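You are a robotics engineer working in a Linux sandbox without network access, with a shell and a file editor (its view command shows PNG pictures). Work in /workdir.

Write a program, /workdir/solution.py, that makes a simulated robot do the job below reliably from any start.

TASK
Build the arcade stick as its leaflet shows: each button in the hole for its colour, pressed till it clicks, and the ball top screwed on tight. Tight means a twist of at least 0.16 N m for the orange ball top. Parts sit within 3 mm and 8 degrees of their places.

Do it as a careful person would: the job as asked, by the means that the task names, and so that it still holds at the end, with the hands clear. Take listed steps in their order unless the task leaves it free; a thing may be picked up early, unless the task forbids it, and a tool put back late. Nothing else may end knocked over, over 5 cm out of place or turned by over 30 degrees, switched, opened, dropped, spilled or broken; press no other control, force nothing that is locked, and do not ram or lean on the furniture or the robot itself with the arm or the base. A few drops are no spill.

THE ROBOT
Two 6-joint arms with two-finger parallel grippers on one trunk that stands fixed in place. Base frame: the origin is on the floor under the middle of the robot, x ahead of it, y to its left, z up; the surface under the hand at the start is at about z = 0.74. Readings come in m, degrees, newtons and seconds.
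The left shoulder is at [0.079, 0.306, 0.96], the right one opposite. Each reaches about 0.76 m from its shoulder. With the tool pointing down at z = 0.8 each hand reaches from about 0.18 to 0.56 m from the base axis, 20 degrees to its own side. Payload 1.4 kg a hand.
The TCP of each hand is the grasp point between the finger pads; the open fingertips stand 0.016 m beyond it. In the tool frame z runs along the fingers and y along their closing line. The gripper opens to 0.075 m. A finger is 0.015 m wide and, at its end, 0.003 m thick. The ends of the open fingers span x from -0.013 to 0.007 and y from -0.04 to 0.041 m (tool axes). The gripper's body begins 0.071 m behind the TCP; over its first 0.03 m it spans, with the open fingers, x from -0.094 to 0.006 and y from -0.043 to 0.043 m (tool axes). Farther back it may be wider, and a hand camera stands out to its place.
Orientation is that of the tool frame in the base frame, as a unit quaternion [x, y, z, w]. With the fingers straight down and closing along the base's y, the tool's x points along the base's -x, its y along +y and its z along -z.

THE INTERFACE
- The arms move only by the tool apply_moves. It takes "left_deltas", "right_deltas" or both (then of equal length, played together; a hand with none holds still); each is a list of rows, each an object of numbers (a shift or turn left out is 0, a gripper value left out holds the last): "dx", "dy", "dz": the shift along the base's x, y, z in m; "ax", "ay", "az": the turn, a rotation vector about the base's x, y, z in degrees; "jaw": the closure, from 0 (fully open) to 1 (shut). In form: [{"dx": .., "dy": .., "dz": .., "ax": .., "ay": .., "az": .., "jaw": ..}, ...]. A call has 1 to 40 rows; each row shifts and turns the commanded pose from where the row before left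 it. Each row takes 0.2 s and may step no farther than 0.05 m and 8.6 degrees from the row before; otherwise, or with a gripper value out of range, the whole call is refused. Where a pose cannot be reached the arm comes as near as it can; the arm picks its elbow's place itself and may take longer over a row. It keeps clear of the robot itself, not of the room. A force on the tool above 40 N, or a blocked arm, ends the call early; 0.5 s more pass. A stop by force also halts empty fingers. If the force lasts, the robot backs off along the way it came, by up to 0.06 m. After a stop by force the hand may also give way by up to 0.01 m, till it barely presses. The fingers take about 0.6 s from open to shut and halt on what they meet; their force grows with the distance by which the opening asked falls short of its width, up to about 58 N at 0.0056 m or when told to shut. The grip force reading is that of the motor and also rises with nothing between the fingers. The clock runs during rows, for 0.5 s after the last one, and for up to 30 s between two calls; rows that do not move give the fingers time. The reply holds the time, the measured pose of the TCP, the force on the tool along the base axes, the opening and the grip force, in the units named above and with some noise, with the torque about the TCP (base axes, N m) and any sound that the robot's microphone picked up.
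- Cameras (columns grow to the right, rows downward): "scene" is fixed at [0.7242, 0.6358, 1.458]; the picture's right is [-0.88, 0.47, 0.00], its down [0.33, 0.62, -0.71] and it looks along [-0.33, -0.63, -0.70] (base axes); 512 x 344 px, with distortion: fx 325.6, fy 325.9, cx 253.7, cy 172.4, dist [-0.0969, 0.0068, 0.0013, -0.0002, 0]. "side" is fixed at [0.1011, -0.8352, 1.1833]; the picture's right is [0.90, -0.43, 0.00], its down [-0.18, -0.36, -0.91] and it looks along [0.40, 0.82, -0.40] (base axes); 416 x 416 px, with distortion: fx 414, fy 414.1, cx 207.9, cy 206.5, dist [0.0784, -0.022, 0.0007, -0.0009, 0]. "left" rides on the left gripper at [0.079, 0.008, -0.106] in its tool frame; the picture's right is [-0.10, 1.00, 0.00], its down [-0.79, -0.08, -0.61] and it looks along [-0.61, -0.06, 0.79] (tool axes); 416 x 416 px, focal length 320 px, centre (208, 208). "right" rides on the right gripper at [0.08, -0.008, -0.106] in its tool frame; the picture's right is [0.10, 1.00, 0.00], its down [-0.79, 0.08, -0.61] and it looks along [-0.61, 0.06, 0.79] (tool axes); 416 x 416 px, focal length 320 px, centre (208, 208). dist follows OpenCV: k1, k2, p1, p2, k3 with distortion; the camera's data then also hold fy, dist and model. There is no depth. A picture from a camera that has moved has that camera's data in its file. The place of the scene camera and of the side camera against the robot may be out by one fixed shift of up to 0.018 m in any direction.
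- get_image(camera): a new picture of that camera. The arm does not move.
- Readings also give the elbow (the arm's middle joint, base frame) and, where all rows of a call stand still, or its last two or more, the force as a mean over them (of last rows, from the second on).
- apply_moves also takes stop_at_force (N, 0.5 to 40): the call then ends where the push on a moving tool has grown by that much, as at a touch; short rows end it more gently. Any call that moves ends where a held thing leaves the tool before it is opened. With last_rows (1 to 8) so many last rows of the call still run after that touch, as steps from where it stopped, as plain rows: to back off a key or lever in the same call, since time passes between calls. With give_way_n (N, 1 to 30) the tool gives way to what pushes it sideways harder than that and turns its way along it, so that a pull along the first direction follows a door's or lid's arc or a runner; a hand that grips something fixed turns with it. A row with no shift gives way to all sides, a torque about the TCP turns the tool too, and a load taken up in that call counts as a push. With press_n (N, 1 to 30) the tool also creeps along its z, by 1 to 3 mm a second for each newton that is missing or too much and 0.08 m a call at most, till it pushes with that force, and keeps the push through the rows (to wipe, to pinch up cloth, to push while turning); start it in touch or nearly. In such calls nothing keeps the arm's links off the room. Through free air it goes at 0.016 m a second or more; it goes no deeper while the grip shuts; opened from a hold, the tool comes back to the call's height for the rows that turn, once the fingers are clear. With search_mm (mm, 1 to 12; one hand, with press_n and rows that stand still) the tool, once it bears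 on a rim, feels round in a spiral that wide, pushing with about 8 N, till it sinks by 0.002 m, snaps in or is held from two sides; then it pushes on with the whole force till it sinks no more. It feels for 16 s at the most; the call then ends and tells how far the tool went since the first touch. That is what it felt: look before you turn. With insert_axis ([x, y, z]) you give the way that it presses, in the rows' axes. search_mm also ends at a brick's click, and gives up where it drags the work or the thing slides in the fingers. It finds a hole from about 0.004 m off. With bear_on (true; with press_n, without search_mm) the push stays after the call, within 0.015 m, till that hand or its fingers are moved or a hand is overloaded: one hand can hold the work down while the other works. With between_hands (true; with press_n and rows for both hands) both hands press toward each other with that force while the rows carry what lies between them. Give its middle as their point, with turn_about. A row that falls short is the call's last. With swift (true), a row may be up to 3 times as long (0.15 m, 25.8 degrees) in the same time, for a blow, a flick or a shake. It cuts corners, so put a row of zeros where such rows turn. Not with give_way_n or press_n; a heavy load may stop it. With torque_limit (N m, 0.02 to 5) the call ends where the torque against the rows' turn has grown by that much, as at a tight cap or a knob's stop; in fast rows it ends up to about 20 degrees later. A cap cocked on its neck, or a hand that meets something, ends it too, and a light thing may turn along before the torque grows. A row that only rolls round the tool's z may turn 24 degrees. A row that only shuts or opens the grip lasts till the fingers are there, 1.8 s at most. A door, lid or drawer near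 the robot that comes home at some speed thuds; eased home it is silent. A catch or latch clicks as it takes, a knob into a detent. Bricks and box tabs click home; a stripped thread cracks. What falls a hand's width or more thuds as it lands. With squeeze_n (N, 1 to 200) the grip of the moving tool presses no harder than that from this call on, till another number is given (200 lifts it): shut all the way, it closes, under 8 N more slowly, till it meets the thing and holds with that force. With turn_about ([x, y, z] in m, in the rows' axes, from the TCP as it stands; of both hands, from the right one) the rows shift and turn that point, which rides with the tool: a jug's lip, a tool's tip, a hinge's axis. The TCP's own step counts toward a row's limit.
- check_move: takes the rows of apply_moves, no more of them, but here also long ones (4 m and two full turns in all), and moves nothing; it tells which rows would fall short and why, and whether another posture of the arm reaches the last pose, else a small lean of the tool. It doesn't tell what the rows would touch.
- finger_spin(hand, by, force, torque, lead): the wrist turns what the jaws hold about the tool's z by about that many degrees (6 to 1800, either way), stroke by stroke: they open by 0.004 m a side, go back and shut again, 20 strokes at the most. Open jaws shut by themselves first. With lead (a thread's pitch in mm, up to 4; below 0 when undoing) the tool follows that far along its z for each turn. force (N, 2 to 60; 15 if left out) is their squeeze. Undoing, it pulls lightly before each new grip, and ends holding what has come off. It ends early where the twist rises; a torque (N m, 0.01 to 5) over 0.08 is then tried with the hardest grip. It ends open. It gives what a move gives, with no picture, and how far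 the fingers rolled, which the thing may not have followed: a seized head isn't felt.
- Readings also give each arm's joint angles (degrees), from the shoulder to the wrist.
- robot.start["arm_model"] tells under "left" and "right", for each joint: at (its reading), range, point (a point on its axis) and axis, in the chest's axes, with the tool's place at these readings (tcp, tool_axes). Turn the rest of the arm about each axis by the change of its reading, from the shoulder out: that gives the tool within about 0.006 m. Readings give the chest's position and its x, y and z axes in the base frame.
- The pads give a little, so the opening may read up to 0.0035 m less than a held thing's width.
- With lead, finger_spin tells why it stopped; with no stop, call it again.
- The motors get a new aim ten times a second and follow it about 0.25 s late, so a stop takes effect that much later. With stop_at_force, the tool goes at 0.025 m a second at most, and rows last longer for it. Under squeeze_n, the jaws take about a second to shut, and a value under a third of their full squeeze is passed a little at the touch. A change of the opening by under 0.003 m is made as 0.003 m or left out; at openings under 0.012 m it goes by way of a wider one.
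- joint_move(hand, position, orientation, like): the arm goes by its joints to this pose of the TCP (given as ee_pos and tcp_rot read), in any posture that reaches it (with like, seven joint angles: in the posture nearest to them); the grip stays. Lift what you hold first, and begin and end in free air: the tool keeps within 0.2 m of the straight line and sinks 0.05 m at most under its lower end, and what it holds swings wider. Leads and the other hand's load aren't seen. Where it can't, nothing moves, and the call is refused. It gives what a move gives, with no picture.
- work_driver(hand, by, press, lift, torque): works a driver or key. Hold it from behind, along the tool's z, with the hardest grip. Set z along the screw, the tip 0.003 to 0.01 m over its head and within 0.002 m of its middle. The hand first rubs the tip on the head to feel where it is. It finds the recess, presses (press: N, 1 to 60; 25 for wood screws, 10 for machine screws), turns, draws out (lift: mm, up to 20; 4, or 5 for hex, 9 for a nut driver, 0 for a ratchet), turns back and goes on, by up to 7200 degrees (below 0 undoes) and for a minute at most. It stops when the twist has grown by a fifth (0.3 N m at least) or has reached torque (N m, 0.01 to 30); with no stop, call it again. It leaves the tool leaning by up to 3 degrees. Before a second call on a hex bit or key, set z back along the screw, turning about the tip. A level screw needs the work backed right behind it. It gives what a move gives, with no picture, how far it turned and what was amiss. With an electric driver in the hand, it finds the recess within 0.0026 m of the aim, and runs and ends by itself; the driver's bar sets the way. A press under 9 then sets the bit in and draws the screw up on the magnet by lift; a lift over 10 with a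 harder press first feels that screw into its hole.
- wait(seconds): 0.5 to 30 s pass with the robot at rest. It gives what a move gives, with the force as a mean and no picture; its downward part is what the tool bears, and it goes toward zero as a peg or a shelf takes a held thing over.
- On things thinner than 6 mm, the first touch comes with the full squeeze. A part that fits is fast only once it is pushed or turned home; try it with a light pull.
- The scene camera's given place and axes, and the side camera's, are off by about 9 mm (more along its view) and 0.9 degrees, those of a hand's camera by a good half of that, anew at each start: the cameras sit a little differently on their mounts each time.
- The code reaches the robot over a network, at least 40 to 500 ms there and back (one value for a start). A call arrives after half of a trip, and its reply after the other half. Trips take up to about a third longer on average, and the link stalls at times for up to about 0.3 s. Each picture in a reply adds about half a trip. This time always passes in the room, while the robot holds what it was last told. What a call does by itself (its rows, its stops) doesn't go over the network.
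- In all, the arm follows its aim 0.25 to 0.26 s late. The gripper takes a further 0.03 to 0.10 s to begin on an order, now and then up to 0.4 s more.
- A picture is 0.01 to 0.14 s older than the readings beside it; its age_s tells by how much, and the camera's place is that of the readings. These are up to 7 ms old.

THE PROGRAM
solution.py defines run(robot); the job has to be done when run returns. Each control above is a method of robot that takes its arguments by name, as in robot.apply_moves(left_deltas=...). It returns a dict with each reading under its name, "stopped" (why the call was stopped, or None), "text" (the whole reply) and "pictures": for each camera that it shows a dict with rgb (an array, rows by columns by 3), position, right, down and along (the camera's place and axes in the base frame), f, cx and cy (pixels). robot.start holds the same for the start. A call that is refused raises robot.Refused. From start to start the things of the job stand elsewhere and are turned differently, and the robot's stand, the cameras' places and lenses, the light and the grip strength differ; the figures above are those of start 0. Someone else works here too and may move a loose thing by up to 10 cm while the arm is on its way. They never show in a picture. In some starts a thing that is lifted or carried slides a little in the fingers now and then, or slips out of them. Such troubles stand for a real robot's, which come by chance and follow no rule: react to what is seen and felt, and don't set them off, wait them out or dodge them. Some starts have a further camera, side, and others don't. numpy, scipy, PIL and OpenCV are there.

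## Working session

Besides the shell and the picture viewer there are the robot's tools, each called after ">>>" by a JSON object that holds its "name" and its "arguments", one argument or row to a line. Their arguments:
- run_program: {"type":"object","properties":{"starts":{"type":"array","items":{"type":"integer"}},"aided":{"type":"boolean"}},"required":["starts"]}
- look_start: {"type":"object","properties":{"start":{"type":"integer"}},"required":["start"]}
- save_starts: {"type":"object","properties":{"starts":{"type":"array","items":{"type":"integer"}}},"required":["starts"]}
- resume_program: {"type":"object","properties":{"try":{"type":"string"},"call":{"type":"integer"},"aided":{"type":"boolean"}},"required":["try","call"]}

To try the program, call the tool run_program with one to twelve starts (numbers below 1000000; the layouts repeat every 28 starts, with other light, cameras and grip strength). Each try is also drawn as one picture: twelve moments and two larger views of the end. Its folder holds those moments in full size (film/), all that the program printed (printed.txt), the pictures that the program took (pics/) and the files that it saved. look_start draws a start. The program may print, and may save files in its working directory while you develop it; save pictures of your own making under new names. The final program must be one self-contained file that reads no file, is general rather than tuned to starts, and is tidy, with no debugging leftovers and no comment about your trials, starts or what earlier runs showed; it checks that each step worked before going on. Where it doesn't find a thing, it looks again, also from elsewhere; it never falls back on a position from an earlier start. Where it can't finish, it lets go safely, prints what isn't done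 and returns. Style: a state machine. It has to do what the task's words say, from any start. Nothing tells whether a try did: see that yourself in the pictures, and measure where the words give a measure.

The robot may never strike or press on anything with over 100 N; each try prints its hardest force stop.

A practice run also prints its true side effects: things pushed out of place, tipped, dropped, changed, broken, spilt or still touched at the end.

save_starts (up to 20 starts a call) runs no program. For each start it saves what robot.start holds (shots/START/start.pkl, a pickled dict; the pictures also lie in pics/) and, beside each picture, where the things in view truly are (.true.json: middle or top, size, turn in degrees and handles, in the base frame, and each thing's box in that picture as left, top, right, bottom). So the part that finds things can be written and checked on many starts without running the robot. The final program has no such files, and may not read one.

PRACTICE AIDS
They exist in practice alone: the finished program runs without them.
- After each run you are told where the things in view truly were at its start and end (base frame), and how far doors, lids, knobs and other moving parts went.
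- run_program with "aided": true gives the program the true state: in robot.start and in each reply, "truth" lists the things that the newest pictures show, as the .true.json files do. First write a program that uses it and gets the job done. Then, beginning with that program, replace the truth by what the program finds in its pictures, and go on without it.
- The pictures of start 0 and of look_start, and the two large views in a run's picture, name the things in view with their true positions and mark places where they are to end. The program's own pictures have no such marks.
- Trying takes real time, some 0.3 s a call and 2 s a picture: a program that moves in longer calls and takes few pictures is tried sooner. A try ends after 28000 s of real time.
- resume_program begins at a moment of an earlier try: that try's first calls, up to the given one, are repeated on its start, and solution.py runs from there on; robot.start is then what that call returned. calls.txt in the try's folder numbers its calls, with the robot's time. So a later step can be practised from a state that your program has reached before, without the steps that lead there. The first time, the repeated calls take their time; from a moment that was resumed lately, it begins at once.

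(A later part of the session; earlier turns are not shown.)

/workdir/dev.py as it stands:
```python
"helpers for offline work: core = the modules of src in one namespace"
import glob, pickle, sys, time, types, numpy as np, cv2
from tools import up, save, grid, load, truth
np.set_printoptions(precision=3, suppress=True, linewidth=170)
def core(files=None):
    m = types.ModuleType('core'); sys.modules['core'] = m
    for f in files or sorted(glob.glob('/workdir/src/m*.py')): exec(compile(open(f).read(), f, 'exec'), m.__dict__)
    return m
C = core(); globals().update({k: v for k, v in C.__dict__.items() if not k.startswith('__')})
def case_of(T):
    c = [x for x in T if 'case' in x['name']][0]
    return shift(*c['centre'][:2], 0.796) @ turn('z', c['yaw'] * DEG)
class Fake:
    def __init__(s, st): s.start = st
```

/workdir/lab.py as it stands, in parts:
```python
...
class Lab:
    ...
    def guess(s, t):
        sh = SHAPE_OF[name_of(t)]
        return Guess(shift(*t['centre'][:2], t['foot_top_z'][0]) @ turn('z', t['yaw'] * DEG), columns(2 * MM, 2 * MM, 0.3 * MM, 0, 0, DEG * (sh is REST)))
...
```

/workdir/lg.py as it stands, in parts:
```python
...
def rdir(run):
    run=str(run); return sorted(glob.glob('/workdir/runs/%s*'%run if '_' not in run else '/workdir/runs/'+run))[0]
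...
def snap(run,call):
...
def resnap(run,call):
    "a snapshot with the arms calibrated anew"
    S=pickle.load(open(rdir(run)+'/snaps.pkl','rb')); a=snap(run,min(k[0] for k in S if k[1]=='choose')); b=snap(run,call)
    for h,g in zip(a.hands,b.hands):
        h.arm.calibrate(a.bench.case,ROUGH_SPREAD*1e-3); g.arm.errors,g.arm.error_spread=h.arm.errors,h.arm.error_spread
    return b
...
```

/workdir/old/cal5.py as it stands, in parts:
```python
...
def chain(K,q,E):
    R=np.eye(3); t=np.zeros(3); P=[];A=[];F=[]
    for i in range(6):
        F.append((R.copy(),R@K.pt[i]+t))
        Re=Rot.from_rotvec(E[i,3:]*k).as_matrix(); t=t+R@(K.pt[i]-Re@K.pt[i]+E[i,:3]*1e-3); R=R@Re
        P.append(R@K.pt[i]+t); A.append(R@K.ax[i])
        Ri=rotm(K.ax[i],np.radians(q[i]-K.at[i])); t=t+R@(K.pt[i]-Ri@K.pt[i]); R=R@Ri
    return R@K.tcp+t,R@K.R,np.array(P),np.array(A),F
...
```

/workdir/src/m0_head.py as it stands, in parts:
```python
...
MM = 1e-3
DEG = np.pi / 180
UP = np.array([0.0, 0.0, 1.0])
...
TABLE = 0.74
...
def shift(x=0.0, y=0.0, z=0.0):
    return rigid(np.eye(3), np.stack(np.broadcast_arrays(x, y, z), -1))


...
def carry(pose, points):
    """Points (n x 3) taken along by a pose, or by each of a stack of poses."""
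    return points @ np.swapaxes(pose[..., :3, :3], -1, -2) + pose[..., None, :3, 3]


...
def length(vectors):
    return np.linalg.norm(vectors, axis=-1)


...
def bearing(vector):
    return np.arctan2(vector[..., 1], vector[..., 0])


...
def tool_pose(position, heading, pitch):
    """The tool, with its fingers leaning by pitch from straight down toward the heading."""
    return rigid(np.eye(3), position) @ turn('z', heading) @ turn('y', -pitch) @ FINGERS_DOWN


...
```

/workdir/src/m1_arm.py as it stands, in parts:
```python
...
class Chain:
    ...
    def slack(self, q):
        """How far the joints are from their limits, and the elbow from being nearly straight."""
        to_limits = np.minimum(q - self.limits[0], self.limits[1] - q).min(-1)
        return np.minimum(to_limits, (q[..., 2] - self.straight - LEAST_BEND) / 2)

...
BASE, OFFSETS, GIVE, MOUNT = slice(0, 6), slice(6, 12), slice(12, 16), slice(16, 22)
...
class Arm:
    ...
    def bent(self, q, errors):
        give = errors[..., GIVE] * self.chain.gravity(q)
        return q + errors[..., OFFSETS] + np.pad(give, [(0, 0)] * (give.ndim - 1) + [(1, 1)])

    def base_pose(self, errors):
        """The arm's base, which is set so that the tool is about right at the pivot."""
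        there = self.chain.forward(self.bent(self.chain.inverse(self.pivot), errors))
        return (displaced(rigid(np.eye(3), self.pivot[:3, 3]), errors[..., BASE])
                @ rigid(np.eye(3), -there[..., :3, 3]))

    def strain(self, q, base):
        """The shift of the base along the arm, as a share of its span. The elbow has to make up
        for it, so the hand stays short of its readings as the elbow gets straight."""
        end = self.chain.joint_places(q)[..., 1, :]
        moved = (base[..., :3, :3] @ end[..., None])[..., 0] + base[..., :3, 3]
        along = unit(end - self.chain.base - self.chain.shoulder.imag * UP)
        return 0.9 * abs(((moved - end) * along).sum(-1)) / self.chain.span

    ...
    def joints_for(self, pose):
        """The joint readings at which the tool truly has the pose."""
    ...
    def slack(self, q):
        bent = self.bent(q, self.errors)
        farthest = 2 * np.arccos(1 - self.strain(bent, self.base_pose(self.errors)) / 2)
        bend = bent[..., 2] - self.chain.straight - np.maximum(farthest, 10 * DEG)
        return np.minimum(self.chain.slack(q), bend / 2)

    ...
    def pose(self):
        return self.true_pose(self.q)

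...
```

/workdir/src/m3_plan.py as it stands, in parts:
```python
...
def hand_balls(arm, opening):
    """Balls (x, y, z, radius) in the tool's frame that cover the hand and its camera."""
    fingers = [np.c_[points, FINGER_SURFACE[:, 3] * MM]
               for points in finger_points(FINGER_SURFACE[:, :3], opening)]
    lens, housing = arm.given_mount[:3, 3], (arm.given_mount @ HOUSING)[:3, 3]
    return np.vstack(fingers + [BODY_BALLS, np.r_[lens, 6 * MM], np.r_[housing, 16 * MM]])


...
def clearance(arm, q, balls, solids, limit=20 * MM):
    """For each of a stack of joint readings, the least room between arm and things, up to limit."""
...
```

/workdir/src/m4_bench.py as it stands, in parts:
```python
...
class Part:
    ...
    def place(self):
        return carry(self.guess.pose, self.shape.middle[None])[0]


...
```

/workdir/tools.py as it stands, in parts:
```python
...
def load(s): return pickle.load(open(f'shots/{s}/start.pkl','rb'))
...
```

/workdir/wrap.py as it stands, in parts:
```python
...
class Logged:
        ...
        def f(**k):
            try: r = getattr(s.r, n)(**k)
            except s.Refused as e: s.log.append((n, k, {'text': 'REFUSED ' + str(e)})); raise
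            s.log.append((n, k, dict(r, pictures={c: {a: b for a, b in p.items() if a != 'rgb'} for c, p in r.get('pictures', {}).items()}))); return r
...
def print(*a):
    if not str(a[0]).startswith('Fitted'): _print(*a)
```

>>> {"name": "run_program", "arguments": {
  "starts": [193,192,195,206,205,185,168,169,176,209,182,190],
  "aided": true
}}

```text
start 193: the program ran to its end; ended at 1437 s after 605 calls; force stops 0; side effects: none; picture: runs/048_start193/film.png
truly, at the start (base frame, m): grey arcade stick case middle [0.501, -0.023, 0.789], turned -92.0 degrees; black shaft cover middle [0.56, 0.188, 0.755], turned -111.0 degrees; white dust washer middle [0.677, 0.224, 0.755], turned -98.0 degrees; wooden palm rest middle [0.39, 0.383, 0.748], turned 95.0 degrees; red arcade button middle [0.681, -0.218, 0.756], turned 4.0 degrees; yellow arcade button middle [0.464, 0.365, 0.756], turned -42.0 degrees; green arcade button middle [0.541, -0.256, 0.756], turned -46.0 degrees; blue arcade button middle [0.687, -0.123, 0.756], turned 12.0 degrees; green arcade button middle [0.324, -0.05, 0.756], turned -84.0 degrees; blue arcade button middle [0.318, -0.18, 0.756], turned 173.0 degrees; red arcade button middle [0.414, -0.269, 0.756], turned 4.0 degrees; yellow arcade button middle [0.351, 0.17, 0.756], turned 47.0 degrees; small white arcade button middle [0.532, -0.373, 0.756], turned 164.0 degrees; small purple arcade button middle [0.55, 0.273, 0.756], turned -124.0 degrees; orange ball top middle [0.666, -0.015, 0.756], turned 51.0 degrees; lever parts board middle [0.649, 0.228, 0.747], turned -98.0 degrees
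truly, at the end (base frame, m): grey arcade stick case middle [0.475, -0.027, 0.789], turned -83.0 degrees; black shaft cover middle [0.478, 0.068, 0.811], turned -139.0 degrees; white dust washer middle [0.478, 0.068, 0.797], turned -119.0 degrees; wooden palm rest middle [0.402, -0.037, 0.804], turned -83.0 degrees; red arcade button middle [0.497, -0.02, 0.791], turned 33.0 degrees; yellow arcade button middle [0.474, -0.146, 0.791], turned -88.0 degrees; green arcade button middle [0.519, -0.1, 0.791], turned -76.0 degrees; blue arcade button middle [0.516, -0.141, 0.791], turned 16.0 degrees; green arcade button middle [0.455, -0.025, 0.791], turned 2.0 degrees; blue arcade button middle [0.472, -0.064, 0.791], turned 107.0 degrees; red arcade button middle [0.477, -0.105, 0.791], turned -41.0 degrees; yellow arcade button middle [0.514, -0.059, 0.791], turned 50.0 degrees; small white arcade button middle [0.536, 0.106, 0.791], turned -138.0 degrees; small purple arcade button middle [0.544, 0.042, 0.791], turned -139.0 degrees; orange ball top middle [0.478, 0.069, 0.845], turned 78.0 degrees; black pickup middle [0.48, -0.49, 0.757], turned -90.0 degrees
Setback: the white button is not where it was seen.
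The arcade stick is built.
calls 603 clock 1436 real 764 MB [194] setbacks {0: 1} off: []; worst of the rest 1.3 [[78.0], [78.0]]

start 192: the program ran to its end; ended at 1434 s after 579 calls; force stops 0; side effects: none; picture: runs/048_start192/film.png
truly, at the start (base frame, m): grey arcade stick case middle [0.512, -0.124, 0.789], turned -93.0 degrees; black shaft cover middle [0.518, 0.265, 0.755], turned -85.0 degrees; white dust washer middle [0.633, 0.125, 0.755], turned -90.0 degrees; wooden palm rest middle [0.308, 0.196, 0.748], turned 142.0 degrees; red arcade button middle [0.674, -0.174, 0.756], turned -40.0 degrees; yellow arcade button middle [0.363, 0.004, 0.756], turned -47.0 degrees; green arcade button middle [0.25, -0.28, 0.756], turned -135.0 degrees; blue arcade button middle [0.562, -0.388, 0.756], turned -127.0 degrees; green arcade button middle [0.664, 0.234, 0.756], turned -90.0 degrees; blue arcade button middle [0.423, -0.442, 0.756], turned 173.0 degrees; red arcade button middle [0.359, -0.329, 0.756], turned 17.0 degrees; yellow arcade button middle [0.713, 0.095, 0.756], turned -149.0 degrees; small white arcade button middle [0.427, -0.371, 0.756], turned -147.0 degrees; small purple arcade button middle [0.662, -0.02, 0.756], turned 99.0 degrees; orange ball top middle [0.485, 0.146, 0.756], turned -37.0 degrees; black pickup middle [0.48, -0.59, 0.757], turned -90.0 degrees
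truly, at the end (base frame, m): grey arcade stick case middle [0.504, -0.158, 0.789], turned -93.0 degrees; black shaft cover middle [0.522, -0.063, 0.811], turned -121.0 degrees; white dust washer middle [0.522, -0.063, 0.797], turned -129.0 degrees; wooden palm rest middle [0.43, -0.154, 0.804], turned 87.0 degrees; red arcade button middle [0.526, -0.154, 0.791], turned -32.0 degrees; yellow arcade button middle [0.536, -0.195, 0.791], turned 164.0 degrees; green arcade button middle [0.534, -0.236, 0.791], turned 106.0 degrees; blue arcade button middle [0.524, -0.277, 0.791], turned -66.0 degrees; green arcade button middle [0.484, -0.152, 0.791], turned -129.0 degrees; blue arcade button middle [0.494, -0.193, 0.791], turned 164.0 degrees; red arcade button middle [0.492, -0.234, 0.791], turned 48.0 degrees; yellow arcade button middle [0.482, -0.275, 0.791], turned 169.0 degrees; small white arcade button middle [0.586, -0.036, 0.791], turned -107.0 degrees; small purple arcade button middle [0.583, -0.101, 0.791], turned 118.0 degrees; orange ball top middle [0.523, -0.064, 0.845], turned -52.0 degrees; black pickup middle [0.48, -0.59, 0.757], turned -90.0 degrees
The arcade stick is built.
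calls 577 clock 1434 real 718 MB [194] setbacks {} off: []; worst of the rest 2.2 [[-49.0], [-52.0]]

start 195: the program ran to its end; ended at 1302 s after 572 calls; force stops 0; side effects: none; picture: runs/048_start195/film.png
truly, at the start (base frame, m): grey arcade stick case middle [0.529, -0.187, 0.789], turned 86.0 degrees; black shaft cover middle [0.389, 0.081, 0.755], turned 125.0 degrees; white dust washer middle [0.61, 0.089, 0.755], turned -87.0 degrees; wooden palm rest middle [0.48, 0.277, 0.748], turned 172.0 degrees; red arcade button middle [0.259, -0.35, 0.756], turned -15.0 degrees; yellow arcade button middle [0.263, 0.066, 0.756], turned 171.0 degrees; green arcade button middle [0.671, -0.418, 0.756], turned -58.0 degrees; blue arcade button middle [0.334, -0.234, 0.756], turned -176.0 degrees; green arcade button middle [0.32, 0.078, 0.756], turned 110.0 degrees; blue arcade button middle [0.473, -0.446, 0.756], turned -152.0 degrees; red arcade button middle [0.329, -0.163, 0.756], turned 161.0 degrees; yellow arcade button middle [0.297, 0.144, 0.756], turned 173.0 degrees; small white arcade button middle [0.392, -0.411, 0.756], turned -116.0 degrees; small purple arcade button middle [0.379, -0.107, 0.756], turned -38.0 degrees; orange ball top middle [0.376, -0.003, 0.756], turned -118.0 degrees; lever parts board middle [0.582, 0.087, 0.747], turned -87.0 degrees
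truly, at the end (base frame, m): grey arcade stick case middle [0.501, -0.201, 0.789], turned 77.0 degrees; black shaft cover middle [0.464, -0.29, 0.811], turned 147.0 degrees; white dust washer middle [0.463, -0.29, 0.797], turned -88.0 degrees; wooden palm rest middle [0.572, -0.218, 0.804], turned -103.0 degrees; red arcade button middle [0.526, -0.128, 0.791], turned 118.0 degrees; yellow arcade button middle [0.476, -0.158, 0.791], turned 121.0 degrees; green arcade button middle [0.519, -0.21, 0.791], turned -44.0 degrees; blue arcade button middle [0.502, -0.08, 0.791], turned 92.0 degrees; green arcade button middle [0.485, -0.118, 0.791], turned 126.0 degrees; blue arcade button middle [0.517, -0.168, 0.791], turned -94.0 degrees; red arcade button middle [0.478, -0.201, 0.791], turned 131.0 degrees; yellow arcade button middle [0.543, -0.09, 0.791], turned 125.0 degrees; small white arcade button middle [0.397, -0.305, 0.791], turned -112.0 degrees; small purple arcade button middle [0.412, -0.242, 0.791], turned -116.0 degrees; orange ball top middle [0.464, -0.29, 0.845], turned -167.0 degrees; black pickup middle [0.43, -0.59, 0.757], turned -90.0 degrees
The arcade stick is built.
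calls 570 clock 1302 real 689 MB [194] setbacks {} off: []; worst of the rest 2.0 [[-168.0], [-167.0], [-166.0]]

start 206: the program ran to its end; ended at 1281 s after 552 calls; force stops 0; side effects: none; picture: runs/048_start206/film.png
truly, at the start (base frame, m): grey arcade stick case middle [0.37, -0.136, 0.789], turned 3.0 degrees; black shaft cover middle [0.562, 0.023, 0.755], turned -62.0 degrees; white dust washer middle [0.538, 0.179, 0.755], turned -93.0 degrees; wooden palm rest middle [0.59, 0.338, 0.748], turned 177.0 degrees; red arcade button middle [0.57, -0.33, 0.756], turned -150.0 degrees; yellow arcade button middle [0.568, -0.041, 0.756], turned 61.0 degrees; green arcade button middle [0.494, -0.29, 0.756], turned 86.0 degrees; blue arcade button middle [0.399, -0.358, 0.756], turned 62.0 degrees; green arcade button middle [0.381, 0.21, 0.756], turned 18.0 degrees; blue arcade button middle [0.367, -0.44, 0.756], turned -42.0 degrees; red arcade button middle [0.619, -0.162, 0.756], turned 104.0 degrees; yellow arcade button middle [0.636, -0.051, 0.756], turned 51.0 degrees; small white arcade button middle [0.343, -0.306, 0.756], turned 105.0 degrees; small purple arcade button middle [0.498, 0.036, 0.756], turned 150.0 degrees; orange ball top middle [0.409, 0.014, 0.756], turned -179.0 degrees; black pickup middle [0.48, -0.54, 0.757], turned -90.0 degrees
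truly, at the end (base frame, m): grey arcade stick case middle [0.37, -0.136, 0.789], turned 3.0 degrees; black shaft cover middle [0.274, -0.126, 0.811], turned -100.0 degrees; white dust washer middle [0.274, -0.127, 0.797], turned 13.0 degrees; wooden palm rest middle [0.375, -0.21, 0.804], turned -176.0 degrees; red arcade button middle [0.447, -0.139, 0.791], turned -97.0 degrees; yellow arcade button middle [0.404, -0.1, 0.791], turned 65.0 degrees; green arcade button middle [0.445, -0.097, 0.791], turned 107.0 degrees; blue arcade button middle [0.486, -0.103, 0.791], turned 34.0 degrees; green arcade button middle [0.366, -0.156, 0.791], turned -23.0 degrees; blue arcade button middle [0.407, -0.142, 0.791], turned 34.0 degrees; red arcade button middle [0.364, -0.114, 0.791], turned 122.0 degrees; yellow arcade button middle [0.489, -0.145, 0.791], turned 34.0 degrees; small white arcade button middle [0.241, -0.067, 0.791], turned 153.0 degrees; small purple arcade button middle [0.306, -0.063, 0.791], turned 22.0 degrees; orange ball top middle [0.274, -0.127, 0.845], turned 128.0 degrees; black pickup middle [0.48, -0.54, 0.757], turned -90.0 degrees
The arcade stick is built.
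calls 550 clock 1281 real 643 MB [194] setbacks {} off: []; worst of the rest 1.4 [[128.0], [128.0], [128.0]]

start 205: the program ran to its end; ended at 938 s after 328 calls; force stops 0; side effects: none; picture: runs/048_start205/film.png
truly, at the start (base frame, m): grey arcade stick case middle [0.515, -0.08, 0.789], turned -90.0 degrees; black shaft cover middle [0.493, 0.109, 0.755], turned 47.0 degrees; white dust washer middle [0.638, 0.173, 0.755], turned -104.0 degrees; wooden palm rest middle [0.57, 0.356, 0.748], turned 170.0 degrees; red arcade button middle [0.303, -0.357, 0.756], turned -168.0 degrees; yellow arcade button middle [0.363, 0.137, 0.756], turned 125.0 degrees; green arcade button middle [0.772, -0.265, 0.756], turned -127.0 degrees; blue arcade button middle [0.687, -0.208, 0.756], turned 122.0 degrees; green arcade button middle [0.462, 0.164, 0.756], turned 80.0 degrees; blue arcade button middle [0.369, -0.09, 0.756], turned -107.0 degrees; red arcade button middle [0.538, -0.268, 0.756], turned -83.0 degrees; yellow arcade button middle [0.367, 0.01, 0.756], turned -99.0 degrees; small white arcade button middle [0.565, -0.355, 0.756], turned 153.0 degrees; small purple arcade button middle [0.313, -0.117, 0.756], turned 176.0 degrees; orange ball top middle [0.667, -0.013, 0.756], turned -91.0 degrees; black pickup middle [0.48, -0.54, 0.757], turned -90.0 degrees
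truly, at the end (base frame, m): grey arcade stick case middle [0.515, -0.08, 0.789], turned -90.0 degrees; black shaft cover middle [0.493, 0.109, 0.755], turned 47.0 degrees; white dust washer middle [0.638, 0.173, 0.755], turned -104.0 degrees; wooden palm rest middle [0.57, 0.356, 0.748], turned 170.0 degrees; red arcade button middle [0.303, -0.357, 0.756], turned -168.0 degrees; yellow arcade button middle [0.363, 0.137, 0.756], turned 125.0 degrees; green arcade button middle [0.772, -0.265, 0.756], turned -127.0 degrees; blue arcade button middle [0.687, -0.208, 0.756], turned 122.0 degrees; green arcade button middle [0.462, 0.164, 0.756], turned 80.0 degrees; blue arcade button middle [0.369, -0.09, 0.756], turned -107.0 degrees; red arcade button middle [0.537, -0.075, 0.791], turned 133.0 degrees; yellow arcade button middle [0.549, -0.116, 0.791], turned -66.0 degrees; small white arcade button middle [0.592, 0.045, 0.791], turned -168.0 degrees; small purple arcade button middle [0.592, -0.02, 0.791], turned 153.0 degrees; orange ball top middle [0.667, -0.013, 0.756], turned -91.0 degrees; black pickup middle [0.48, -0.54, 0.757], turned -90.0 degrees
Setback: the green button is out of reach.
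Setback: the green button is out of reach.
Setback: the green button is out of reach.
Setback: the green button is out of reach.
Setback: the green button is out of reach.
Setback: the green button is out of reach.
Setback: the green button is out of reach.
Setback: the green button is out of reach.
Setback: the green button is out of reach.
Setback: the green button is out of reach.
Not done: green button, blue button, green button, blue button, red button, yellow button, shaft cover, dust washer, ball top, palm rest.
calls 326 clock 936 real 440 MB [195] setbacks {4: 10} off: ['green button 250/0', 'blue button 151/0', 'green button 244/0', 'blue button 145/0', 'red button 87/0', 'yellow button 96/0', 'shaft cover 116/0', 'dust washer 196/0', 'ball top 165/0', 'palm rest 458/0']; worst of the rest 0.5 []

start 185: the program ran to its end; ended at 1502 s after 652 calls; force stops 0; side effects: none; picture: runs/048_start185/film.png
truly, at the start (base frame, m): grey arcade stick case middle [0.44, -0.019, 0.789], turned -90.0 degrees; black shaft cover middle [0.452, 0.19, 0.755], turned -113.0 degrees; white dust washer middle [0.573, 0.211, 0.755], turned -90.0 degrees; wooden palm rest middle [0.589, 0.413, 0.748], turned 111.0 degrees; red arcade button middle [0.652, -0.11, 0.756], turned -116.0 degrees; yellow arcade button middle [0.242, 0.228, 0.756], turned 116.0 degrees; green arcade button middle [0.327, -0.284, 0.756], turned 23.0 degrees; blue arcade button middle [0.497, -0.252, 0.756], turned -27.0 degrees; green arcade button middle [0.251, 0.051, 0.756], turned -87.0 degrees; blue arcade button middle [0.585, -0.309, 0.756], turned 149.0 degrees; red arcade button middle [0.299, -0.201, 0.756], turned -21.0 degrees; yellow arcade button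 middle [0.398, 0.281, 0.756], turned -81.0 degrees; small white arcade button middle [0.385, -0.351, 0.756], turned -77.0 degrees; small purple arcade button middle [0.597, 0.065, 0.756], turned -141.0 degrees; orange ball top middle [0.66, -0.003, 0.756], turned 125.0 degrees; lever parts board middle [0.545, 0.21, 0.747], turned -90.0 degrees
truly, at the end (base frame, m): grey arcade stick case middle [0.44, -0.019, 0.789], turned -90.0 degrees; black shaft cover middle [0.454, 0.077, 0.811], turned -121.0 degrees; white dust washer middle [0.455, 0.076, 0.797], turned 52.0 degrees; wooden palm rest middle [0.365, -0.018, 0.804], turned -90.0 degrees; red arcade button middle [0.462, -0.014, 0.791], turned -113.0 degrees; yellow arcade button middle [0.424, -0.137, 0.791], turned 56.0 degrees; green arcade button middle [0.42, -0.014, 0.791], turned -23.0 degrees; blue arcade button middle [0.466, -0.137, 0.791], turned 6.0 degrees; green arcade button middle [0.474, -0.096, 0.791], turned -84.0 degrees; blue arcade button middle [0.432, -0.055, 0.791], turned -124.0 degrees; red arcade button middle [0.432, -0.096, 0.791], turned -25.0 degrees; yellow arcade button middle [0.474, -0.055, 0.791], turned -115.0 degrees; small white arcade button middle [0.517, 0.106, 0.791], turned -26.0 degrees; small purple arcade button middle [0.517, 0.041, 0.791], turned -147.0 degrees; orange ball top middle [0.455, 0.076, 0.845], turned 89.0 degrees; black pickup middle [0.43, -0.49, 0.757], turned -90.0 degrees
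Setback: the green button is not where it was seen.
Setback: the right arm stopped in row 6 (right hand): the held thing left the tool; the commanded pose is now the measured one.
The arcade stick is built.
calls 650 clock 1502 real 777 MB [194] setbacks {4: 1, 8: 1} off: []; worst of the rest 1.5 [[89.0], [89.0], [89.0]]

start 168: the program ran to its end; ended at 1391 s after 576 calls; force stops 0; side effects: none; picture: runs/048_start168/film.png
truly, at the start (base frame, m): grey arcade stick case middle [0.509, -0.104, 0.789], turned -93.0 degrees; black shaft cover middle [0.661, 0.073, 0.755], turned -107.0 degrees; white dust washer middle [0.583, 0.175, 0.755], turned -90.0 degrees; wooden palm rest middle [0.439, 0.281, 0.748], turned -1.0 degrees; red arcade button middle [0.356, -0.301, 0.756], turned 46.0 degrees; yellow arcade button middle [0.593, 0.372, 0.756], turned -7.0 degrees; green arcade button middle [0.417, -0.379, 0.756], turned -136.0 degrees; blue arcade button middle [0.417, -0.476, 0.756], turned 83.0 degrees; green arcade button middle [0.295, 0.099, 0.756], turned -25.0 degrees; blue arcade button middle [0.604, -0.377, 0.756], turned -157.0 degrees; red arcade button middle [0.512, -0.377, 0.756], turned -20.0 degrees; yellow arcade button middle [0.398, 0.125, 0.756], turned -175.0 degrees; small white arcade button middle [0.344, -0.201, 0.756], turned 179.0 degrees; small purple arcade button middle [0.748, 0.136, 0.756], turned -99.0 degrees; orange ball top middle [0.664, 0.144, 0.756], turned -2.0 degrees; black pickup middle [0.43, -0.54, 0.757], turned -90.0 degrees
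truly, at the end (base frame, m): grey arcade stick case middle [0.509, -0.104, 0.789], turned -93.0 degrees; black shaft cover middle [0.528, -0.01, 0.811], turned -109.0 degrees; white dust washer middle [0.528, -0.01, 0.797], turned -56.0 degrees; wooden palm rest middle [0.435, -0.101, 0.804], turned -93.0 degrees; red arcade button middle [0.531, -0.1, 0.791], turned -39.0 degrees; yellow arcade button middle [0.487, -0.221, 0.791], turned -81.0 degrees; green arcade button middle [0.539, -0.183, 0.791], turned 161.0 degrees; blue arcade button middle [0.499, -0.14, 0.791], turned 49.0 degrees; green arcade button middle [0.489, -0.098, 0.791], turned -126.0 degrees; blue arcade button middle [0.528, -0.223, 0.791], turned -120.0 degrees; red arcade button middle [0.497, -0.181, 0.791], turned -55.0 degrees; yellow arcade button middle [0.541, -0.142, 0.791], turned -180.0 degrees; small white arcade button middle [0.592, 0.017, 0.791], turned -150.0 degrees; small purple arcade button middle [0.589, -0.048, 0.791], turned -113.0 degrees; orange ball top middle [0.529, -0.01, 0.845], turned -21.0 degrees; black pickup middle [0.43, -0.54, 0.757], turned -90.0 degrees
The arcade stick is built.
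calls 574 clock 1390 real 681 MB [195] setbacks {} off: []; worst of the rest 1.1 [[-19.0], [-21.0], [-21.0]]

start 169: the program ran to its end; ended at 1513 s after 612 calls; force stops 0; side effects: none; picture: runs/048_start169/film.png
truly, at the start (base frame, m): grey arcade stick case middle [0.45, -0.03, 0.789], turned -4.0 degrees; black shaft cover middle [0.453, 0.129, 0.755], turned -38.0 degrees; white dust washer middle [0.639, 0.304, 0.755], turned -85.0 degrees; wooden palm rest middle [0.576, 0.457, 0.748], turned -25.0 degrees; red arcade button middle [0.743, -0.131, 0.756], turned 16.0 degrees; yellow arcade button middle [0.292, 0.315, 0.756], turned -137.0 degrees; green arcade button middle [0.699, -0.284, 0.756], turned 48.0 degrees; blue arcade button middle [0.632, -0.176, 0.756], turned -20.0 degrees; green arcade button middle [0.487, 0.254, 0.756], turned -144.0 degrees; blue arcade button middle [0.214, -0.074, 0.756], turned 49.0 degrees; red arcade button middle [0.438, -0.211, 0.756], turned 159.0 degrees; yellow arcade button middle [0.314, 0.138, 0.756], turned -124.0 degrees; small white arcade button middle [0.546, -0.236, 0.756], turned 80.0 degrees; small purple arcade button middle [0.383, 0.118, 0.756], turned 53.0 degrees; orange ball top middle [0.531, 0.155, 0.756], turned -87.0 degrees; lever parts board middle [0.611, 0.301, 0.747], turned -85.0 degrees
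truly, at the end (base frame, m): grey arcade stick case middle [0.45, -0.03, 0.789], turned -4.0 degrees; black shaft cover middle [0.355, -0.009, 0.811], turned -68.0 degrees; white dust washer middle [0.355, -0.008, 0.797], turned -139.0 degrees; wooden palm rest middle [0.444, -0.103, 0.804], turned -4.0 degrees; red arcade button middle [0.526, -0.043, 0.791], turned 36.0 degrees; yellow arcade button middle [0.566, -0.054, 0.791], turned -117.0 degrees; green arcade button middle [0.443, -0.05, 0.791], turned 83.0 degrees; blue arcade button middle [0.569, -0.012, 0.791], turned -17.0 degrees; green arcade button middle [0.529, -0.001, 0.791], turned -171.0 degrees; blue arcade button middle [0.485, -0.04, 0.791], turned -18.0 degrees; red arcade button middle [0.446, -0.008, 0.791], turned -96.0 degrees; yellow arcade button middle [0.488, 0.001, 0.791], turned -125.0 degrees; small white arcade button middle [0.33, 0.055, 0.791], turned 53.0 degrees; small purple arcade button middle [0.395, 0.051, 0.791], turned -29.0 degrees; orange ball top middle [0.356, -0.009, 0.845], turned -117.0 degrees; silver pickup middle [0.48, -0.515, 0.757], turned -90.0 degrees
Setback: the shaft cover is not in its seat.
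The arcade stick is built.
calls 610 clock 1513 real 747 MB [212] setbacks {10: 1} off: []; worst of the rest 1.5 [[-117.0], [-117.0], [-117.0]]

start 176: the program ran to its end; ended at 1376 s after 587 calls; force stops 0; side effects: none; picture: runs/048_start176/film.png
truly, at the start (base frame, m): grey arcade stick case middle [0.465, -0.08, 0.789], turned -90.0 degrees; black shaft cover middle [0.65, 0.166, 0.755], turned -39.0 degrees; white dust washer middle [0.583, 0.175, 0.755], turned -90.0 degrees; wooden palm rest middle [0.551, 0.367, 0.748], turned 103.0 degrees; red arcade button middle [0.356, -0.381, 0.756], turned 122.0 degrees; yellow arcade button middle [0.248, -0.046, 0.756], turned -74.0 degrees; green arcade button middle [0.431, -0.368, 0.756], turned 29.0 degrees; blue arcade button middle [0.566, -0.296, 0.756], turned 177.0 degrees; green arcade button middle [0.433, 0.115, 0.756], turned -35.0 degrees; blue arcade button middle [0.298, -0.29, 0.756], turned 154.0 degrees; red arcade button middle [0.362, -0.285, 0.756], turned 75.0 degrees; yellow arcade button middle [0.22, 0.034, 0.756], turned -51.0 degrees; small white arcade button middle [0.629, -0.234, 0.756], turned -142.0 degrees; small purple arcade button middle [0.407, 0.261, 0.756], turned 116.0 degrees; orange ball top middle [0.634, -0.154, 0.756], turned -95.0 degrees; black pickup middle [0.43, -0.54, 0.757], turned -90.0 degrees
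truly, at the end (base frame, m): grey arcade stick case middle [0.465, -0.08, 0.789], turned -90.0 degrees; black shaft cover middle [0.479, 0.015, 0.811], turned -60.0 degrees; white dust washer middle [0.479, 0.014, 0.797], turned -123.0 degrees; wooden palm rest middle [0.391, -0.079, 0.804], turned 90.0 degrees; red arcade button middle [0.457, -0.157, 0.791], turned 94.0 degrees; yellow arcade button middle [0.499, -0.116, 0.791], turned -156.0 degrees; green arcade button middle [0.499, -0.157, 0.791], turned 92.0 degrees; blue arcade button middle [0.491, -0.198, 0.791], turned -66.0 degrees; green arcade button middle [0.445, -0.075, 0.791], turned -83.0 degrees; blue arcade button middle [0.457, -0.116, 0.791], turned 123.0 degrees; red arcade button middle [0.487, -0.075, 0.791], turned 39.0 degrees; yellow arcade button middle [0.449, -0.198, 0.791], turned -70.0 degrees; small white arcade button middle [0.542, 0.045, 0.791], turned -116.0 degrees; small purple arcade button middle [0.542, -0.02, 0.791], turned 115.0 degrees; orange ball top middle [0.48, 0.015, 0.845], turned -72.0 degrees; black pickup middle [0.43, -0.54, 0.757], turned -90.0 degrees
Setback: the left arm stopped in row 3 (left hand): the held thing left the tool; the commanded pose is now the measured one.
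Setback: the purple button is not where it was seen.
The arcade stick is built.
calls 585 clock 1375 real 672 MB [194] setbacks {1: 2} off: []; worst of the rest 1.4 [[-70.0], [-72.0]]

start 209: the program ran to its end; ended at 1678 s after 686 calls; force stops 0; side effects: none; picture: runs/048_start209/film.png
truly, at the start (base frame, m): grey arcade stick case middle [0.472, -0.093, 0.789], turned 4.0 degrees; black shaft cover middle [0.729, 0.115, 0.755], turned -16.0 degrees; white dust washer middle [0.633, 0.125, 0.755], turned -90.0 degrees; wooden palm rest middle [0.4, 0.278, 0.748], turned -30.0 degrees; red arcade button middle [0.539, -0.372, 0.756], turned 5.0 degrees; yellow arcade button middle [0.313, 0.086, 0.756], turned 127.0 degrees; green arcade button middle [0.313, -0.297, 0.756], turned 116.0 degrees; blue arcade button middle [0.628, -0.362, 0.756], turned 119.0 degrees; green arcade button middle [0.679, -0.193, 0.756], turned -56.0 degrees; blue arcade button middle [0.379, -0.258, 0.756], turned 56.0 degrees; red arcade button middle [0.387, -0.481, 0.756], turned -31.0 degrees; yellow arcade button middle [0.673, 0.003, 0.756], turned 164.0 degrees; small white arcade button middle [0.308, -0.362, 0.756], turned -108.0 degrees; small purple arcade button middle [0.425, 0.058, 0.756], turned 36.0 degrees; orange ball top middle [0.733, 0.195, 0.756], turned 14.0 degrees; black pickup middle [0.48, -0.59, 0.757], turned -90.0 degrees
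truly, at the end (base frame, m): grey arcade stick case middle [0.44, -0.101, 0.789], turned 7.0 degrees; black shaft cover middle [0.343, -0.097, 0.811], turned -49.0 degrees; white dust washer middle [0.343, -0.097, 0.797], turned -143.0 degrees; wooden palm rest middle [0.448, -0.175, 0.804], turned 7.0 degrees; red arcade button middle [0.432, -0.08, 0.791], turned 35.0 degrees; yellow arcade button middle [0.559, -0.104, 0.791], turned 163.0 degrees; green arcade button middle [0.437, -0.122, 0.791], turned 164.0 degrees; blue arcade button middle [0.476, -0.105, 0.791], turned 165.0 degrees; green arcade button middle [0.512, -0.059, 0.791], turned -38.0 degrees; blue arcade button middle [0.554, -0.062, 0.791], turned 60.0 degrees; red arcade button middle [0.517, -0.1, 0.791], turned 50.0 degrees; yellow arcade button middle [0.472, -0.063, 0.791], turned 150.0 degrees; small white arcade button middle [0.307, -0.039, 0.791], turned -127.0 degrees; small purple arcade button middle [0.371, -0.032, 0.791], turned -47.0 degrees; orange ball top middle [0.344, -0.097, 0.845], turned -27.0 degrees; black pickup middle [0.48, -0.59, 0.757], turned -90.0 degrees
Setback: the right arm stopped in row 32 (right hand): the held thing left the tool; the commanded pose is now the measured one.
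Setback: the fingers have missed the white button.
The arcade stick is built.
calls 684 clock 1678 real 824 MB [194] setbacks {0: 2} off: []; worst of the rest 1.6 [[-28.0], [-28.0], [-27.0]]

start 182: the program ran to its end; ended at 1350 s after 563 calls; force stops 0; side effects: none; picture: runs/048_start182/film.png
truly, at the start (base frame, m): grey arcade stick case middle [0.465, -0.13, 0.789], turned -90.0 degrees; black shaft cover middle [0.493, 0.15, 0.747], turned 58.0 degrees; white dust washer middle [0.594, 0.122, 0.755], turned -119.0 degrees; wooden palm rest middle [0.364, 0.29, 0.748], turned 3.0 degrees; red arcade button middle [0.376, -0.419, 0.756], turned -106.0 degrees; yellow arcade button middle [0.414, 0.09, 0.756], turned -102.0 degrees; green arcade button middle [0.623, -0.425, 0.756], turned -7.0 degrees; blue arcade button middle [0.62, -0.09, 0.756], turned -170.0 degrees; green arcade button middle [0.263, 0.039, 0.756], turned 173.0 degrees; blue arcade button middle [0.606, -0.169, 0.756], turned 178.0 degrees; red arcade button middle [0.566, -0.34, 0.756], turned -65.0 degrees; yellow arcade button middle [0.398, 0.176, 0.756], turned -99.0 degrees; small white arcade button middle [0.625, -0.285, 0.756], turned -31.0 degrees; small purple arcade button middle [0.243, -0.029, 0.756], turned -38.0 degrees; orange ball top middle [0.264, -0.094, 0.756], turned -80.0 degrees; lever parts board middle [0.569, 0.135, 0.747], turned -119.0 degrees
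truly, at the end (base frame, m): grey arcade stick case middle [0.465, -0.13, 0.789], turned -90.0 degrees; black shaft cover middle [0.479, -0.035, 0.811], turned 30.0 degrees; white dust washer middle [0.479, -0.034, 0.797], turned -129.0 degrees; wooden palm rest middle [0.391, -0.129, 0.804], turned -90.0 degrees; red arcade button middle [0.457, -0.207, 0.791], turned -38.0 degrees; yellow arcade button middle [0.499, -0.166, 0.791], turned 73.0 degrees; green arcade button middle [0.499, -0.207, 0.791], turned 51.0 degrees; blue arcade button middle [0.457, -0.166, 0.791], turned 154.0 degrees; green arcade button middle [0.445, -0.125, 0.791], turned 137.0 degrees; blue arcade button middle [0.491, -0.248, 0.791], turned -166.0 degrees; red arcade button middle [0.487, -0.125, 0.791], turned -50.0 degrees; yellow arcade button middle [0.449, -0.248, 0.791], turned -125.0 degrees; small white arcade button middle [0.542, -0.005, 0.791], turned 0.0 degrees; small purple arcade button middle [0.542, -0.07, 0.791], turned 175.0 degrees; orange ball top middle [0.48, -0.035, 0.845], turned 2.0 degrees; black pickup middle [0.43, -0.59, 0.757], turned -90.0 degrees
Setback: the red button is not where it was seen.
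The arcade stick is built.
calls 561 clock 1349 real 699 MB [194] setbacks {2: 1} off: []; worst of the rest 1.4 [[3.0], [3.0], [2.0]]

start 190: the program ran to its end; ended at 1642 s after 616 calls; force stops 0; side effects: none; picture: runs/048_start190/film.png
truly, at the start (base frame, m): grey arcade stick case middle [0.431, -0.095, 0.789], turned 168.0 degrees; black shaft cover middle [0.536, 0.124, 0.755], turned 136.0 degrees; white dust washer middle [0.658, 0.168, 0.755], turned -90.0 degrees; wooden palm rest middle [0.54, 0.282, 0.748], turned -5.0 degrees; red arcade button middle [0.599, -0.319, 0.756], turned 115.0 degrees; yellow arcade button middle [0.411, 0.2, 0.756], turned 0.0 degrees; green arcade button middle [0.571, -0.42, 0.756], turned 141.0 degrees; blue arcade button middle [0.471, -0.401, 0.756], turned 105.0 degrees; green arcade button middle [0.401, 0.074, 0.756], turned -11.0 degrees; blue arcade button middle [0.44, -0.332, 0.756], turned -156.0 degrees; red arcade button middle [0.664, -0.153, 0.756], turned -119.0 degrees; yellow arcade button middle [0.562, 0.37, 0.756], turned -74.0 degrees; small white arcade button middle [0.53, -0.29, 0.756], turned 110.0 degrees; small purple arcade button middle [0.383, 0.274, 0.756], turned 46.0 degrees; orange ball top middle [0.669, -0.018, 0.756], turned -2.0 degrees; black pickup middle [0.48, -0.54, 0.757], turned -90.0 degrees
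truly, at the end (base frame, m): grey arcade stick case middle [0.412, -0.088, 0.789], turned 167.0 degrees; black shaft cover middle [0.502, -0.123, 0.811], turned 121.0 degrees; white dust washer middle [0.501, -0.123, 0.797], turned -132.0 degrees; wooden palm rest middle [0.428, -0.016, 0.804], turned -13.0 degrees; red arcade button middle [0.339, -0.063, 0.791], turned 149.0 degrees; yellow arcade button middle [0.37, -0.113, 0.791], turned -32.0 degrees; green arcade button middle [0.422, -0.069, 0.791], turned 86.0 degrees; blue arcade button middle [0.379, -0.072, 0.791], turned 151.0 degrees; green arcade button middle [0.33, -0.104, 0.791], turned -120.0 degrees; blue arcade button middle [0.292, -0.087, 0.791], turned -130.0 degrees; red arcade button middle [0.412, -0.11, 0.791], turned -126.0 degrees; yellow arcade button middle [0.301, -0.046, 0.791], turned 111.0 degrees; small white arcade button middle [0.518, -0.19, 0.791], turned -170.0 degrees; small purple arcade button middle [0.454, -0.176, 0.791], turned -75.0 degrees; orange ball top middle [0.502, -0.123, 0.845], turned -112.0 degrees; black pickup middle [0.48, -0.54, 0.757], turned -90.0 degrees
The arcade stick is built.
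calls 614 clock 1640 real 773 MB [195] setbacks {} off: []; worst of the rest 2.0 [[-113.0], [-112.0], [-112.0]]
```

```bash
cd /workdir && export OMP_NUM_THREADS=1 && sed -n 150,175p src/m2b_parts.py; cat > t112.py <<'E'
from lg import *
for run in ('048_start205','046_start177','044_start149'):
    S=pickle.load(open(rdir(run)+'/snaps.pkl','rb'))
    k=min(k[0] for k in S if k[1]=='choose')
    b=resnap(run,k) if not run.startswith('048') else snap(run,k)
    arm=b.hands[1].arm
    p=max((p for p in b.bench.loose if p.name=='green button'),key=lambda p:p.place[0])
    print(run,'part',p.guess.pose[:3,3].round(4),'r %.1f'%(1e3*length((p.guess.pose[:3,3]-arm.chain.base)[:2])),'offs',(arm.errors[OFFSETS]/DEG).round(1),'give',(arm.errors[GIVE]/DEG).round(2))
    head=bearing(p.place-arm.chain.base)
    solids=b.bench.solids(p)
    for hold in [(0,14.5),(5,15),(0,18),(5,18),(8,15)]:
        row=[]
        for pitch in (55,57,58.5,60,61.5,63):
            tool=tool_pose(p.guess.pose[:3,3]+22.5*MM*UP,head,pitch*DEG)@shift(-hold[0]*MM,0,-hold[1]*MM)
            q=arm.joints_for(tool)[None]; bent=arm.bent(q,arm.errors)
            far=2*np.arccos(1-arm.strain(bent,arm.base_pose(arm.errors))/2)
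            room=clearance(arm,q,hand_balls(arm,0.046),solids)
            row.append('%4.1f(%4.1f/%4.1f/%4.1f) r%4.1f'%(arm.slack(q)[0]/DEG,(q[0,2]-arm.chain.straight)/DEG,(bent[0,2]-arm.chain.straight)/DEG,far[0]/DEG,room[0]*1e3))
        print('  ',hold,' | '.join(row))
E
python3 t112.py
```

```text
SMALL_BUTTON = button_shape(11.5, 13.9, 9.5)
COVER = Turned([(7.05, 0), (7.05, 31.2)], grip=23, bore=4.8)
COVER.lies = (np.pi / 2,)
WASHER = Turned([(21.1, 0), (21.1, 2.5)], grip=1.25, bore=7.8)
WASHER.leans = list(itertools.product(range(0, 360, 45), (15, 35)))
BALL = Ball(17.5, 15.5)
REST = Bar((220, 40, 17), 5)
REST.leans = [(0, tilt) for tilt in range(-24, 25, 6)]

# The washer comes on a board, lying on two rails that run along the board's x.
BOARD = Bar((124, 112, 4), 0.5)
RAILS_HALF, RAILS_HEIGHT, RAILS_PLACE = np.array([16.5, 12]) * MM, 14 * MM, 28 * MM


def edge_field(view):
    """For each pixel, the direction (as a doubled angle) and the clearness of its colour edge."""
    if view.field is None:
        smooth = cv2.GaussianBlur(view.rgb, (0, 0), 0.8)
        across, down = (cv2.Sobel(smooth, cv2.CV_32F, *order) / 8 for order in ((1, 0), (0, 1)))
        power = (across ** 2 + down ** 2).sum(2)
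        floor = 4 * np.median(power) + (0.025 * smooth.mean(2)) ** 2
        field = np.dstack([(across ** 2 - down ** 2).sum(2), 2 * (across * down).sum(2)])
        view.field = field / (power + floor)[..., None]
    return view.field


048_start205 part [ 0.778 -0.268  0.739] r 719.2 offs [ 0.1 -0.  -0.  -1.   0.4  2.1] give [0.05 0.02 0.28 0.65]
   (0, 14.5) -7.0(-0.0/ 0.0/ 8.8) r 9.1 | -2.7( 8.6/ 8.6/ 8.8) r 3.0 |  2.3(18.7/18.7/ 8.8) r-1.3 |  4.9(23.8/23.8/ 8.8) r-5.7 |  6.9(27.7/27.8/ 8.7) r-10.1 |  8.5(31.0/31.0/ 8.7) r-14.5
   (5, 15) -7.0(-0.0/ 0.0/ 8.9) r13.5 | -4.8( 4.4/ 4.5/ 8.8) r 7.6 |  0.8(15.5/15.6/ 8.8) r 3.2 |  3.9(21.7/21.8/ 8.8) r-1.2 |  6.1(26.2/26.2/ 8.8) r-5.5 |  7.9(29.8/29.8/ 8.7) r-9.8
   (0, 18) -7.0(-0.0/ 0.0/ 8.9) r11.0 |  1.4(16.7/16.8/ 8.8) r 5.0 |  4.3(22.6/22.7/ 8.8) r 0.5 |  6.5(27.0/27.0/ 8.8) r-4.0 |  8.3(30.6/30.6/ 8.7) r-8.5 |  9.8(33.6/33.6/ 8.7) r-12.9
   (5, 18) -7.0(-0.0/ 0.0/ 8.9) r15.1 | -1.6(10.9/10.9/ 8.8) r 9.2 |  2.8(19.6/19.6/ 8.8) r 4.8 |  5.4(24.7/24.8/ 8.8) r 0.3 |  7.4(28.7/28.8/ 8.8) r-4.1 |  9.0(32.1/32.1/ 8.7) r-8.5
   (8, 15) -7.0(-0.0/ 0.0/ 8.9) r15.9 | -7.0(-0.0/ 0.0/ 8.8) r10.1 | -0.8(12.3/12.4/ 8.8) r 5.7 |  3.0(20.0/20.0/ 8.8) r 1.4 |  5.4(24.9/24.9/ 8.8) r-2.9 |  7.4(28.7/28.8/ 8.7) r-7.2
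046_start177 part [ 0.775 -0.266  0.739] r 716.0 offs [ 0.  -0.   0.1 -1.1  0.3  2.1] give [0.05 0.   0.32 0.71]
   (0, 14.5) -7.0(-0.1/ 0.0/11.0) r 9.1 | -1.9(10.2/10.2/11.0) r 3.1 |  2.9(19.7/19.8/11.0) r-1.3 |  5.4(24.7/24.8/11.0) r-5.7 |  7.3(28.6/28.7/11.0) r-10.1 |  8.9(31.8/31.9/10.9) r-14.5
   (5, 15) -7.0(-0.1/ 0.0/11.0) r13.5 | -3.5( 7.0/ 7.1/11.0) r 7.6 |  1.2(16.5/16.6/11.0) r 3.3 |  4.3(22.7/22.8/11.0) r-1.1 |  6.5(27.1/27.1/11.0) r-5.4 |  8.3(30.6/30.6/10.9) r-9.8
   (0, 18) -4.5( 5.0/ 5.1/11.0) r11.1 |  1.9(17.7/17.8/11.0) r 5.0 |  4.8(23.6/23.7/11.0) r 0.6 |  6.9(27.9/27.9/11.0) r-3.9 |  8.7(31.4/31.4/11.0) r-8.4 | 10.2(34.3/34.4/10.9) r-12.9
   (5, 18) -7.0(-0.1/ 0.0/11.0) r15.2 | -1.7(10.7/10.8/11.0) r 9.2 |  3.3(20.6/20.7/11.0) r 4.8 |  5.8(25.6/25.7/11.0) r 0.4 |  7.8(29.6/29.6/11.0) r-4.0 |  9.4(32.9/32.9/11.0) r-8.4
   (8, 15) -7.0(-0.1/ 0.0/11.0) r16.0 | -5.4( 3.2/ 3.3/11.0) r10.2 | -0.7(12.7/12.8/11.0) r 5.8 |  3.5(21.0/21.1/11.0) r 1.5 |  5.9(25.8/25.9/11.0) r-2.8 |  7.8(29.6/29.6/11.0) r-7.1
044_start149 part [ 0.777 -0.267  0.739] r 717.5 offs [ 0.  -0.   0.  -1.   0.3  2.1] give [0.05 0.   0.34 0.71]
   (0, 14.5) -7.0(-0.0/ 0.0/11.0) r 9.2 | -2.9( 8.2/ 8.2/11.0) r 3.2 |  1.7(17.5/17.5/11.0) r-1.3 |  4.6(23.2/23.2/11.0) r-5.7 |  6.6(27.3/27.3/10.9) r-10.1 |  8.3(30.6/30.6/10.9) r-14.5
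   (5, 15) -7.0(-0.0/ 0.0/11.1) r13.5 | -5.2( 3.6/ 3.6/11.0) r 7.6 | -0.6(12.7/12.8/11.0) r 3.2 |  3.5(20.9/20.9/11.0) r-1.1 |  5.8(25.6/25.7/11.0) r-5.5 |  7.7(29.4/29.4/10.9) r-9.8
   (0, 18) -7.0(-0.0/ 0.0/11.1) r11.1 |  0.4(14.9/14.9/11.0) r 5.0 |  4.0(21.9/21.9/11.0) r 0.5 |  6.3(26.5/26.5/11.0) r-4.0 |  8.1(30.2/30.2/11.0) r-8.4 |  9.6(33.3/33.3/10.9) r-12.9
   (5, 18) -7.0(-0.0/ 0.0/11.1) r15.2 | -2.6( 8.8/ 8.8/11.0) r 9.2 |  2.3(18.5/18.6/11.0) r 4.8 |  5.1(24.1/24.2/11.0) r 0.4 |  7.2(28.3/28.3/11.0) r-4.0 |  8.9(31.7/31.7/10.9) r-8.4
   (8, 15) -7.0(-0.0/ 0.0/11.1) r16.0 | -7.0(-0.0/ 0.0/11.0) r10.2 | -2.3( 9.4/ 9.4/11.0) r 5.8 |  2.5(19.0/19.0/11.0) r 1.5 |  5.1(24.3/24.3/11.0) r-2.8 |  7.1(28.3/28.3/11.0) r-7.1
```

```bash
cd /workdir && export OMP_NUM_THREADS=1 && cat > t113.py <<'E'
from lg import *
run='048_start205'
S=pickle.load(open(rdir(run)+'/snaps.pkl','rb'))
for k in [k for k in S if k[1]=='plan'][4:]:
    b=snap(run,k[0]); arm=b.hands[1].arm; p=b.part
    print(k,p.guess.pose[:3,3].round(4),'r %.1f'%(1e3*length((p.guess.pose[:3,3]-arm.chain.base)[:2])))
tool=tool_pose(p.guess.pose[:3,3]+22.5*MM*UP,0,60*DEG)@shift(-5*MM,0,-15*MM)
B=hand_balls(arm,0.046); h=carry(tool,B[:,:3])[:,2]-B[:,3]-TABLE
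for i in np.argsort(h)[:6]: print((B[i]*1e3).round(1),round(h[i]*1e3,1))
print(arm.given_mount.round(3))
E
python3 t113.py; grep -l -i "lean\|pitch" e*.py p*.py
```

```text
(195, 'plan') [ 0.778 -0.268  0.739] r 719.2
(209, 'plan') [ 0.779 -0.264  0.74 ] r 720.3
(223, 'plan') [ 0.78  -0.265  0.74 ] r 720.7
(237, 'plan') [ 0.78  -0.266  0.74 ] r 720.5
(251, 'plan') [ 0.779 -0.264  0.74 ] r 719.6
(264, 'plan') [ 0.78  -0.264  0.74 ] r 720.7
(278, 'plan') [ 0.78  -0.264  0.74 ] r 721.2
(291, 'plan') [ 0.778 -0.264  0.74 ] r 719.0
(308, 'plan') [ 0.779 -0.264  0.74 ] r 720.4
(321, 'plan') [ 0.778 -0.265  0.74 ] r 719.2
[  94.1   -9.2 -125.3   16. ] -1.0
[  79.5   -7.8 -106.3    6. ] 12.2
[ 6.5 26.  16.   0. ] 20.2
[ 6.5 23.  16.   0. ] 20.2
[  6.5 -23.   16.    0. ] 20.2
[  6.5 -26.   16.    0. ] 20.2
[[ 0.098 -0.786 -0.61   0.08 ]
 [ 0.995  0.078  0.06  -0.008]
 [ 0.    -0.613  0.79  -0.106]
 [ 0.     0.     0.     1.   ]]
e11.py
e12.py
e6.py
e7.py
e9.py
p3.py
```

```bash
cd /workdir && ls runs/046_start177/film | head -20; grep -v colour runs/046_start177/trace.txt | grep -n -A8 "green" | head -40
```

```text
00_0s.png
01_44s.png
02_81s.png
03_136s.png
04_248s.png
05_352s.png
06_551s.png
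07_717s.png
08_902s.png
09_1116s.png
10_1284s.png
11_1372s.png
28:201-201 choose 0s  === green button 
29-201-201 plan 0s  right cost 4.7 lean 5 direct
30-201-201 plan 7s  right cost 25.7 lean 58 direct
31-201-210 pick 6s 0.59/0.5 0.35/2.2 0.32/1.2 
32-210-218 bring 6s 0.60/1.3 0.58/0.8 0.58/0.8 
33-218-219 inspect 1s 0.41/0.8 0.62/0.9 
34-219-223 press 3s  
35-223-223 choose 0s  === blue button 
36-223-223 plan 1s  right cost 8.5 lean 40 direct
--
41:245-245 choose 0s  === green button 
42-245-245 plan 1s  left cost 5.9 lean 25 direct
43-245-257 pick 7s 0.42/1.2 0.42/1.2 0.40/0.4 0.44/0.6 
44-257-265 bring 7s 0.27/1.6 0.28/1.0 0.28/1.0 
45-265-270 inspect 5s 0.42/0.6 0.53/3.8 0.63/1.2 0.64/3.5 
46-270-274 press 3s  
47-274-274 choose 0s  === blue button 
48-274-274 plan 1s  right cost 4.3 lean 5 direct
49-274-283 pick 5s 0.48/0.6 0.45/0.4 0.36/1.5 
```

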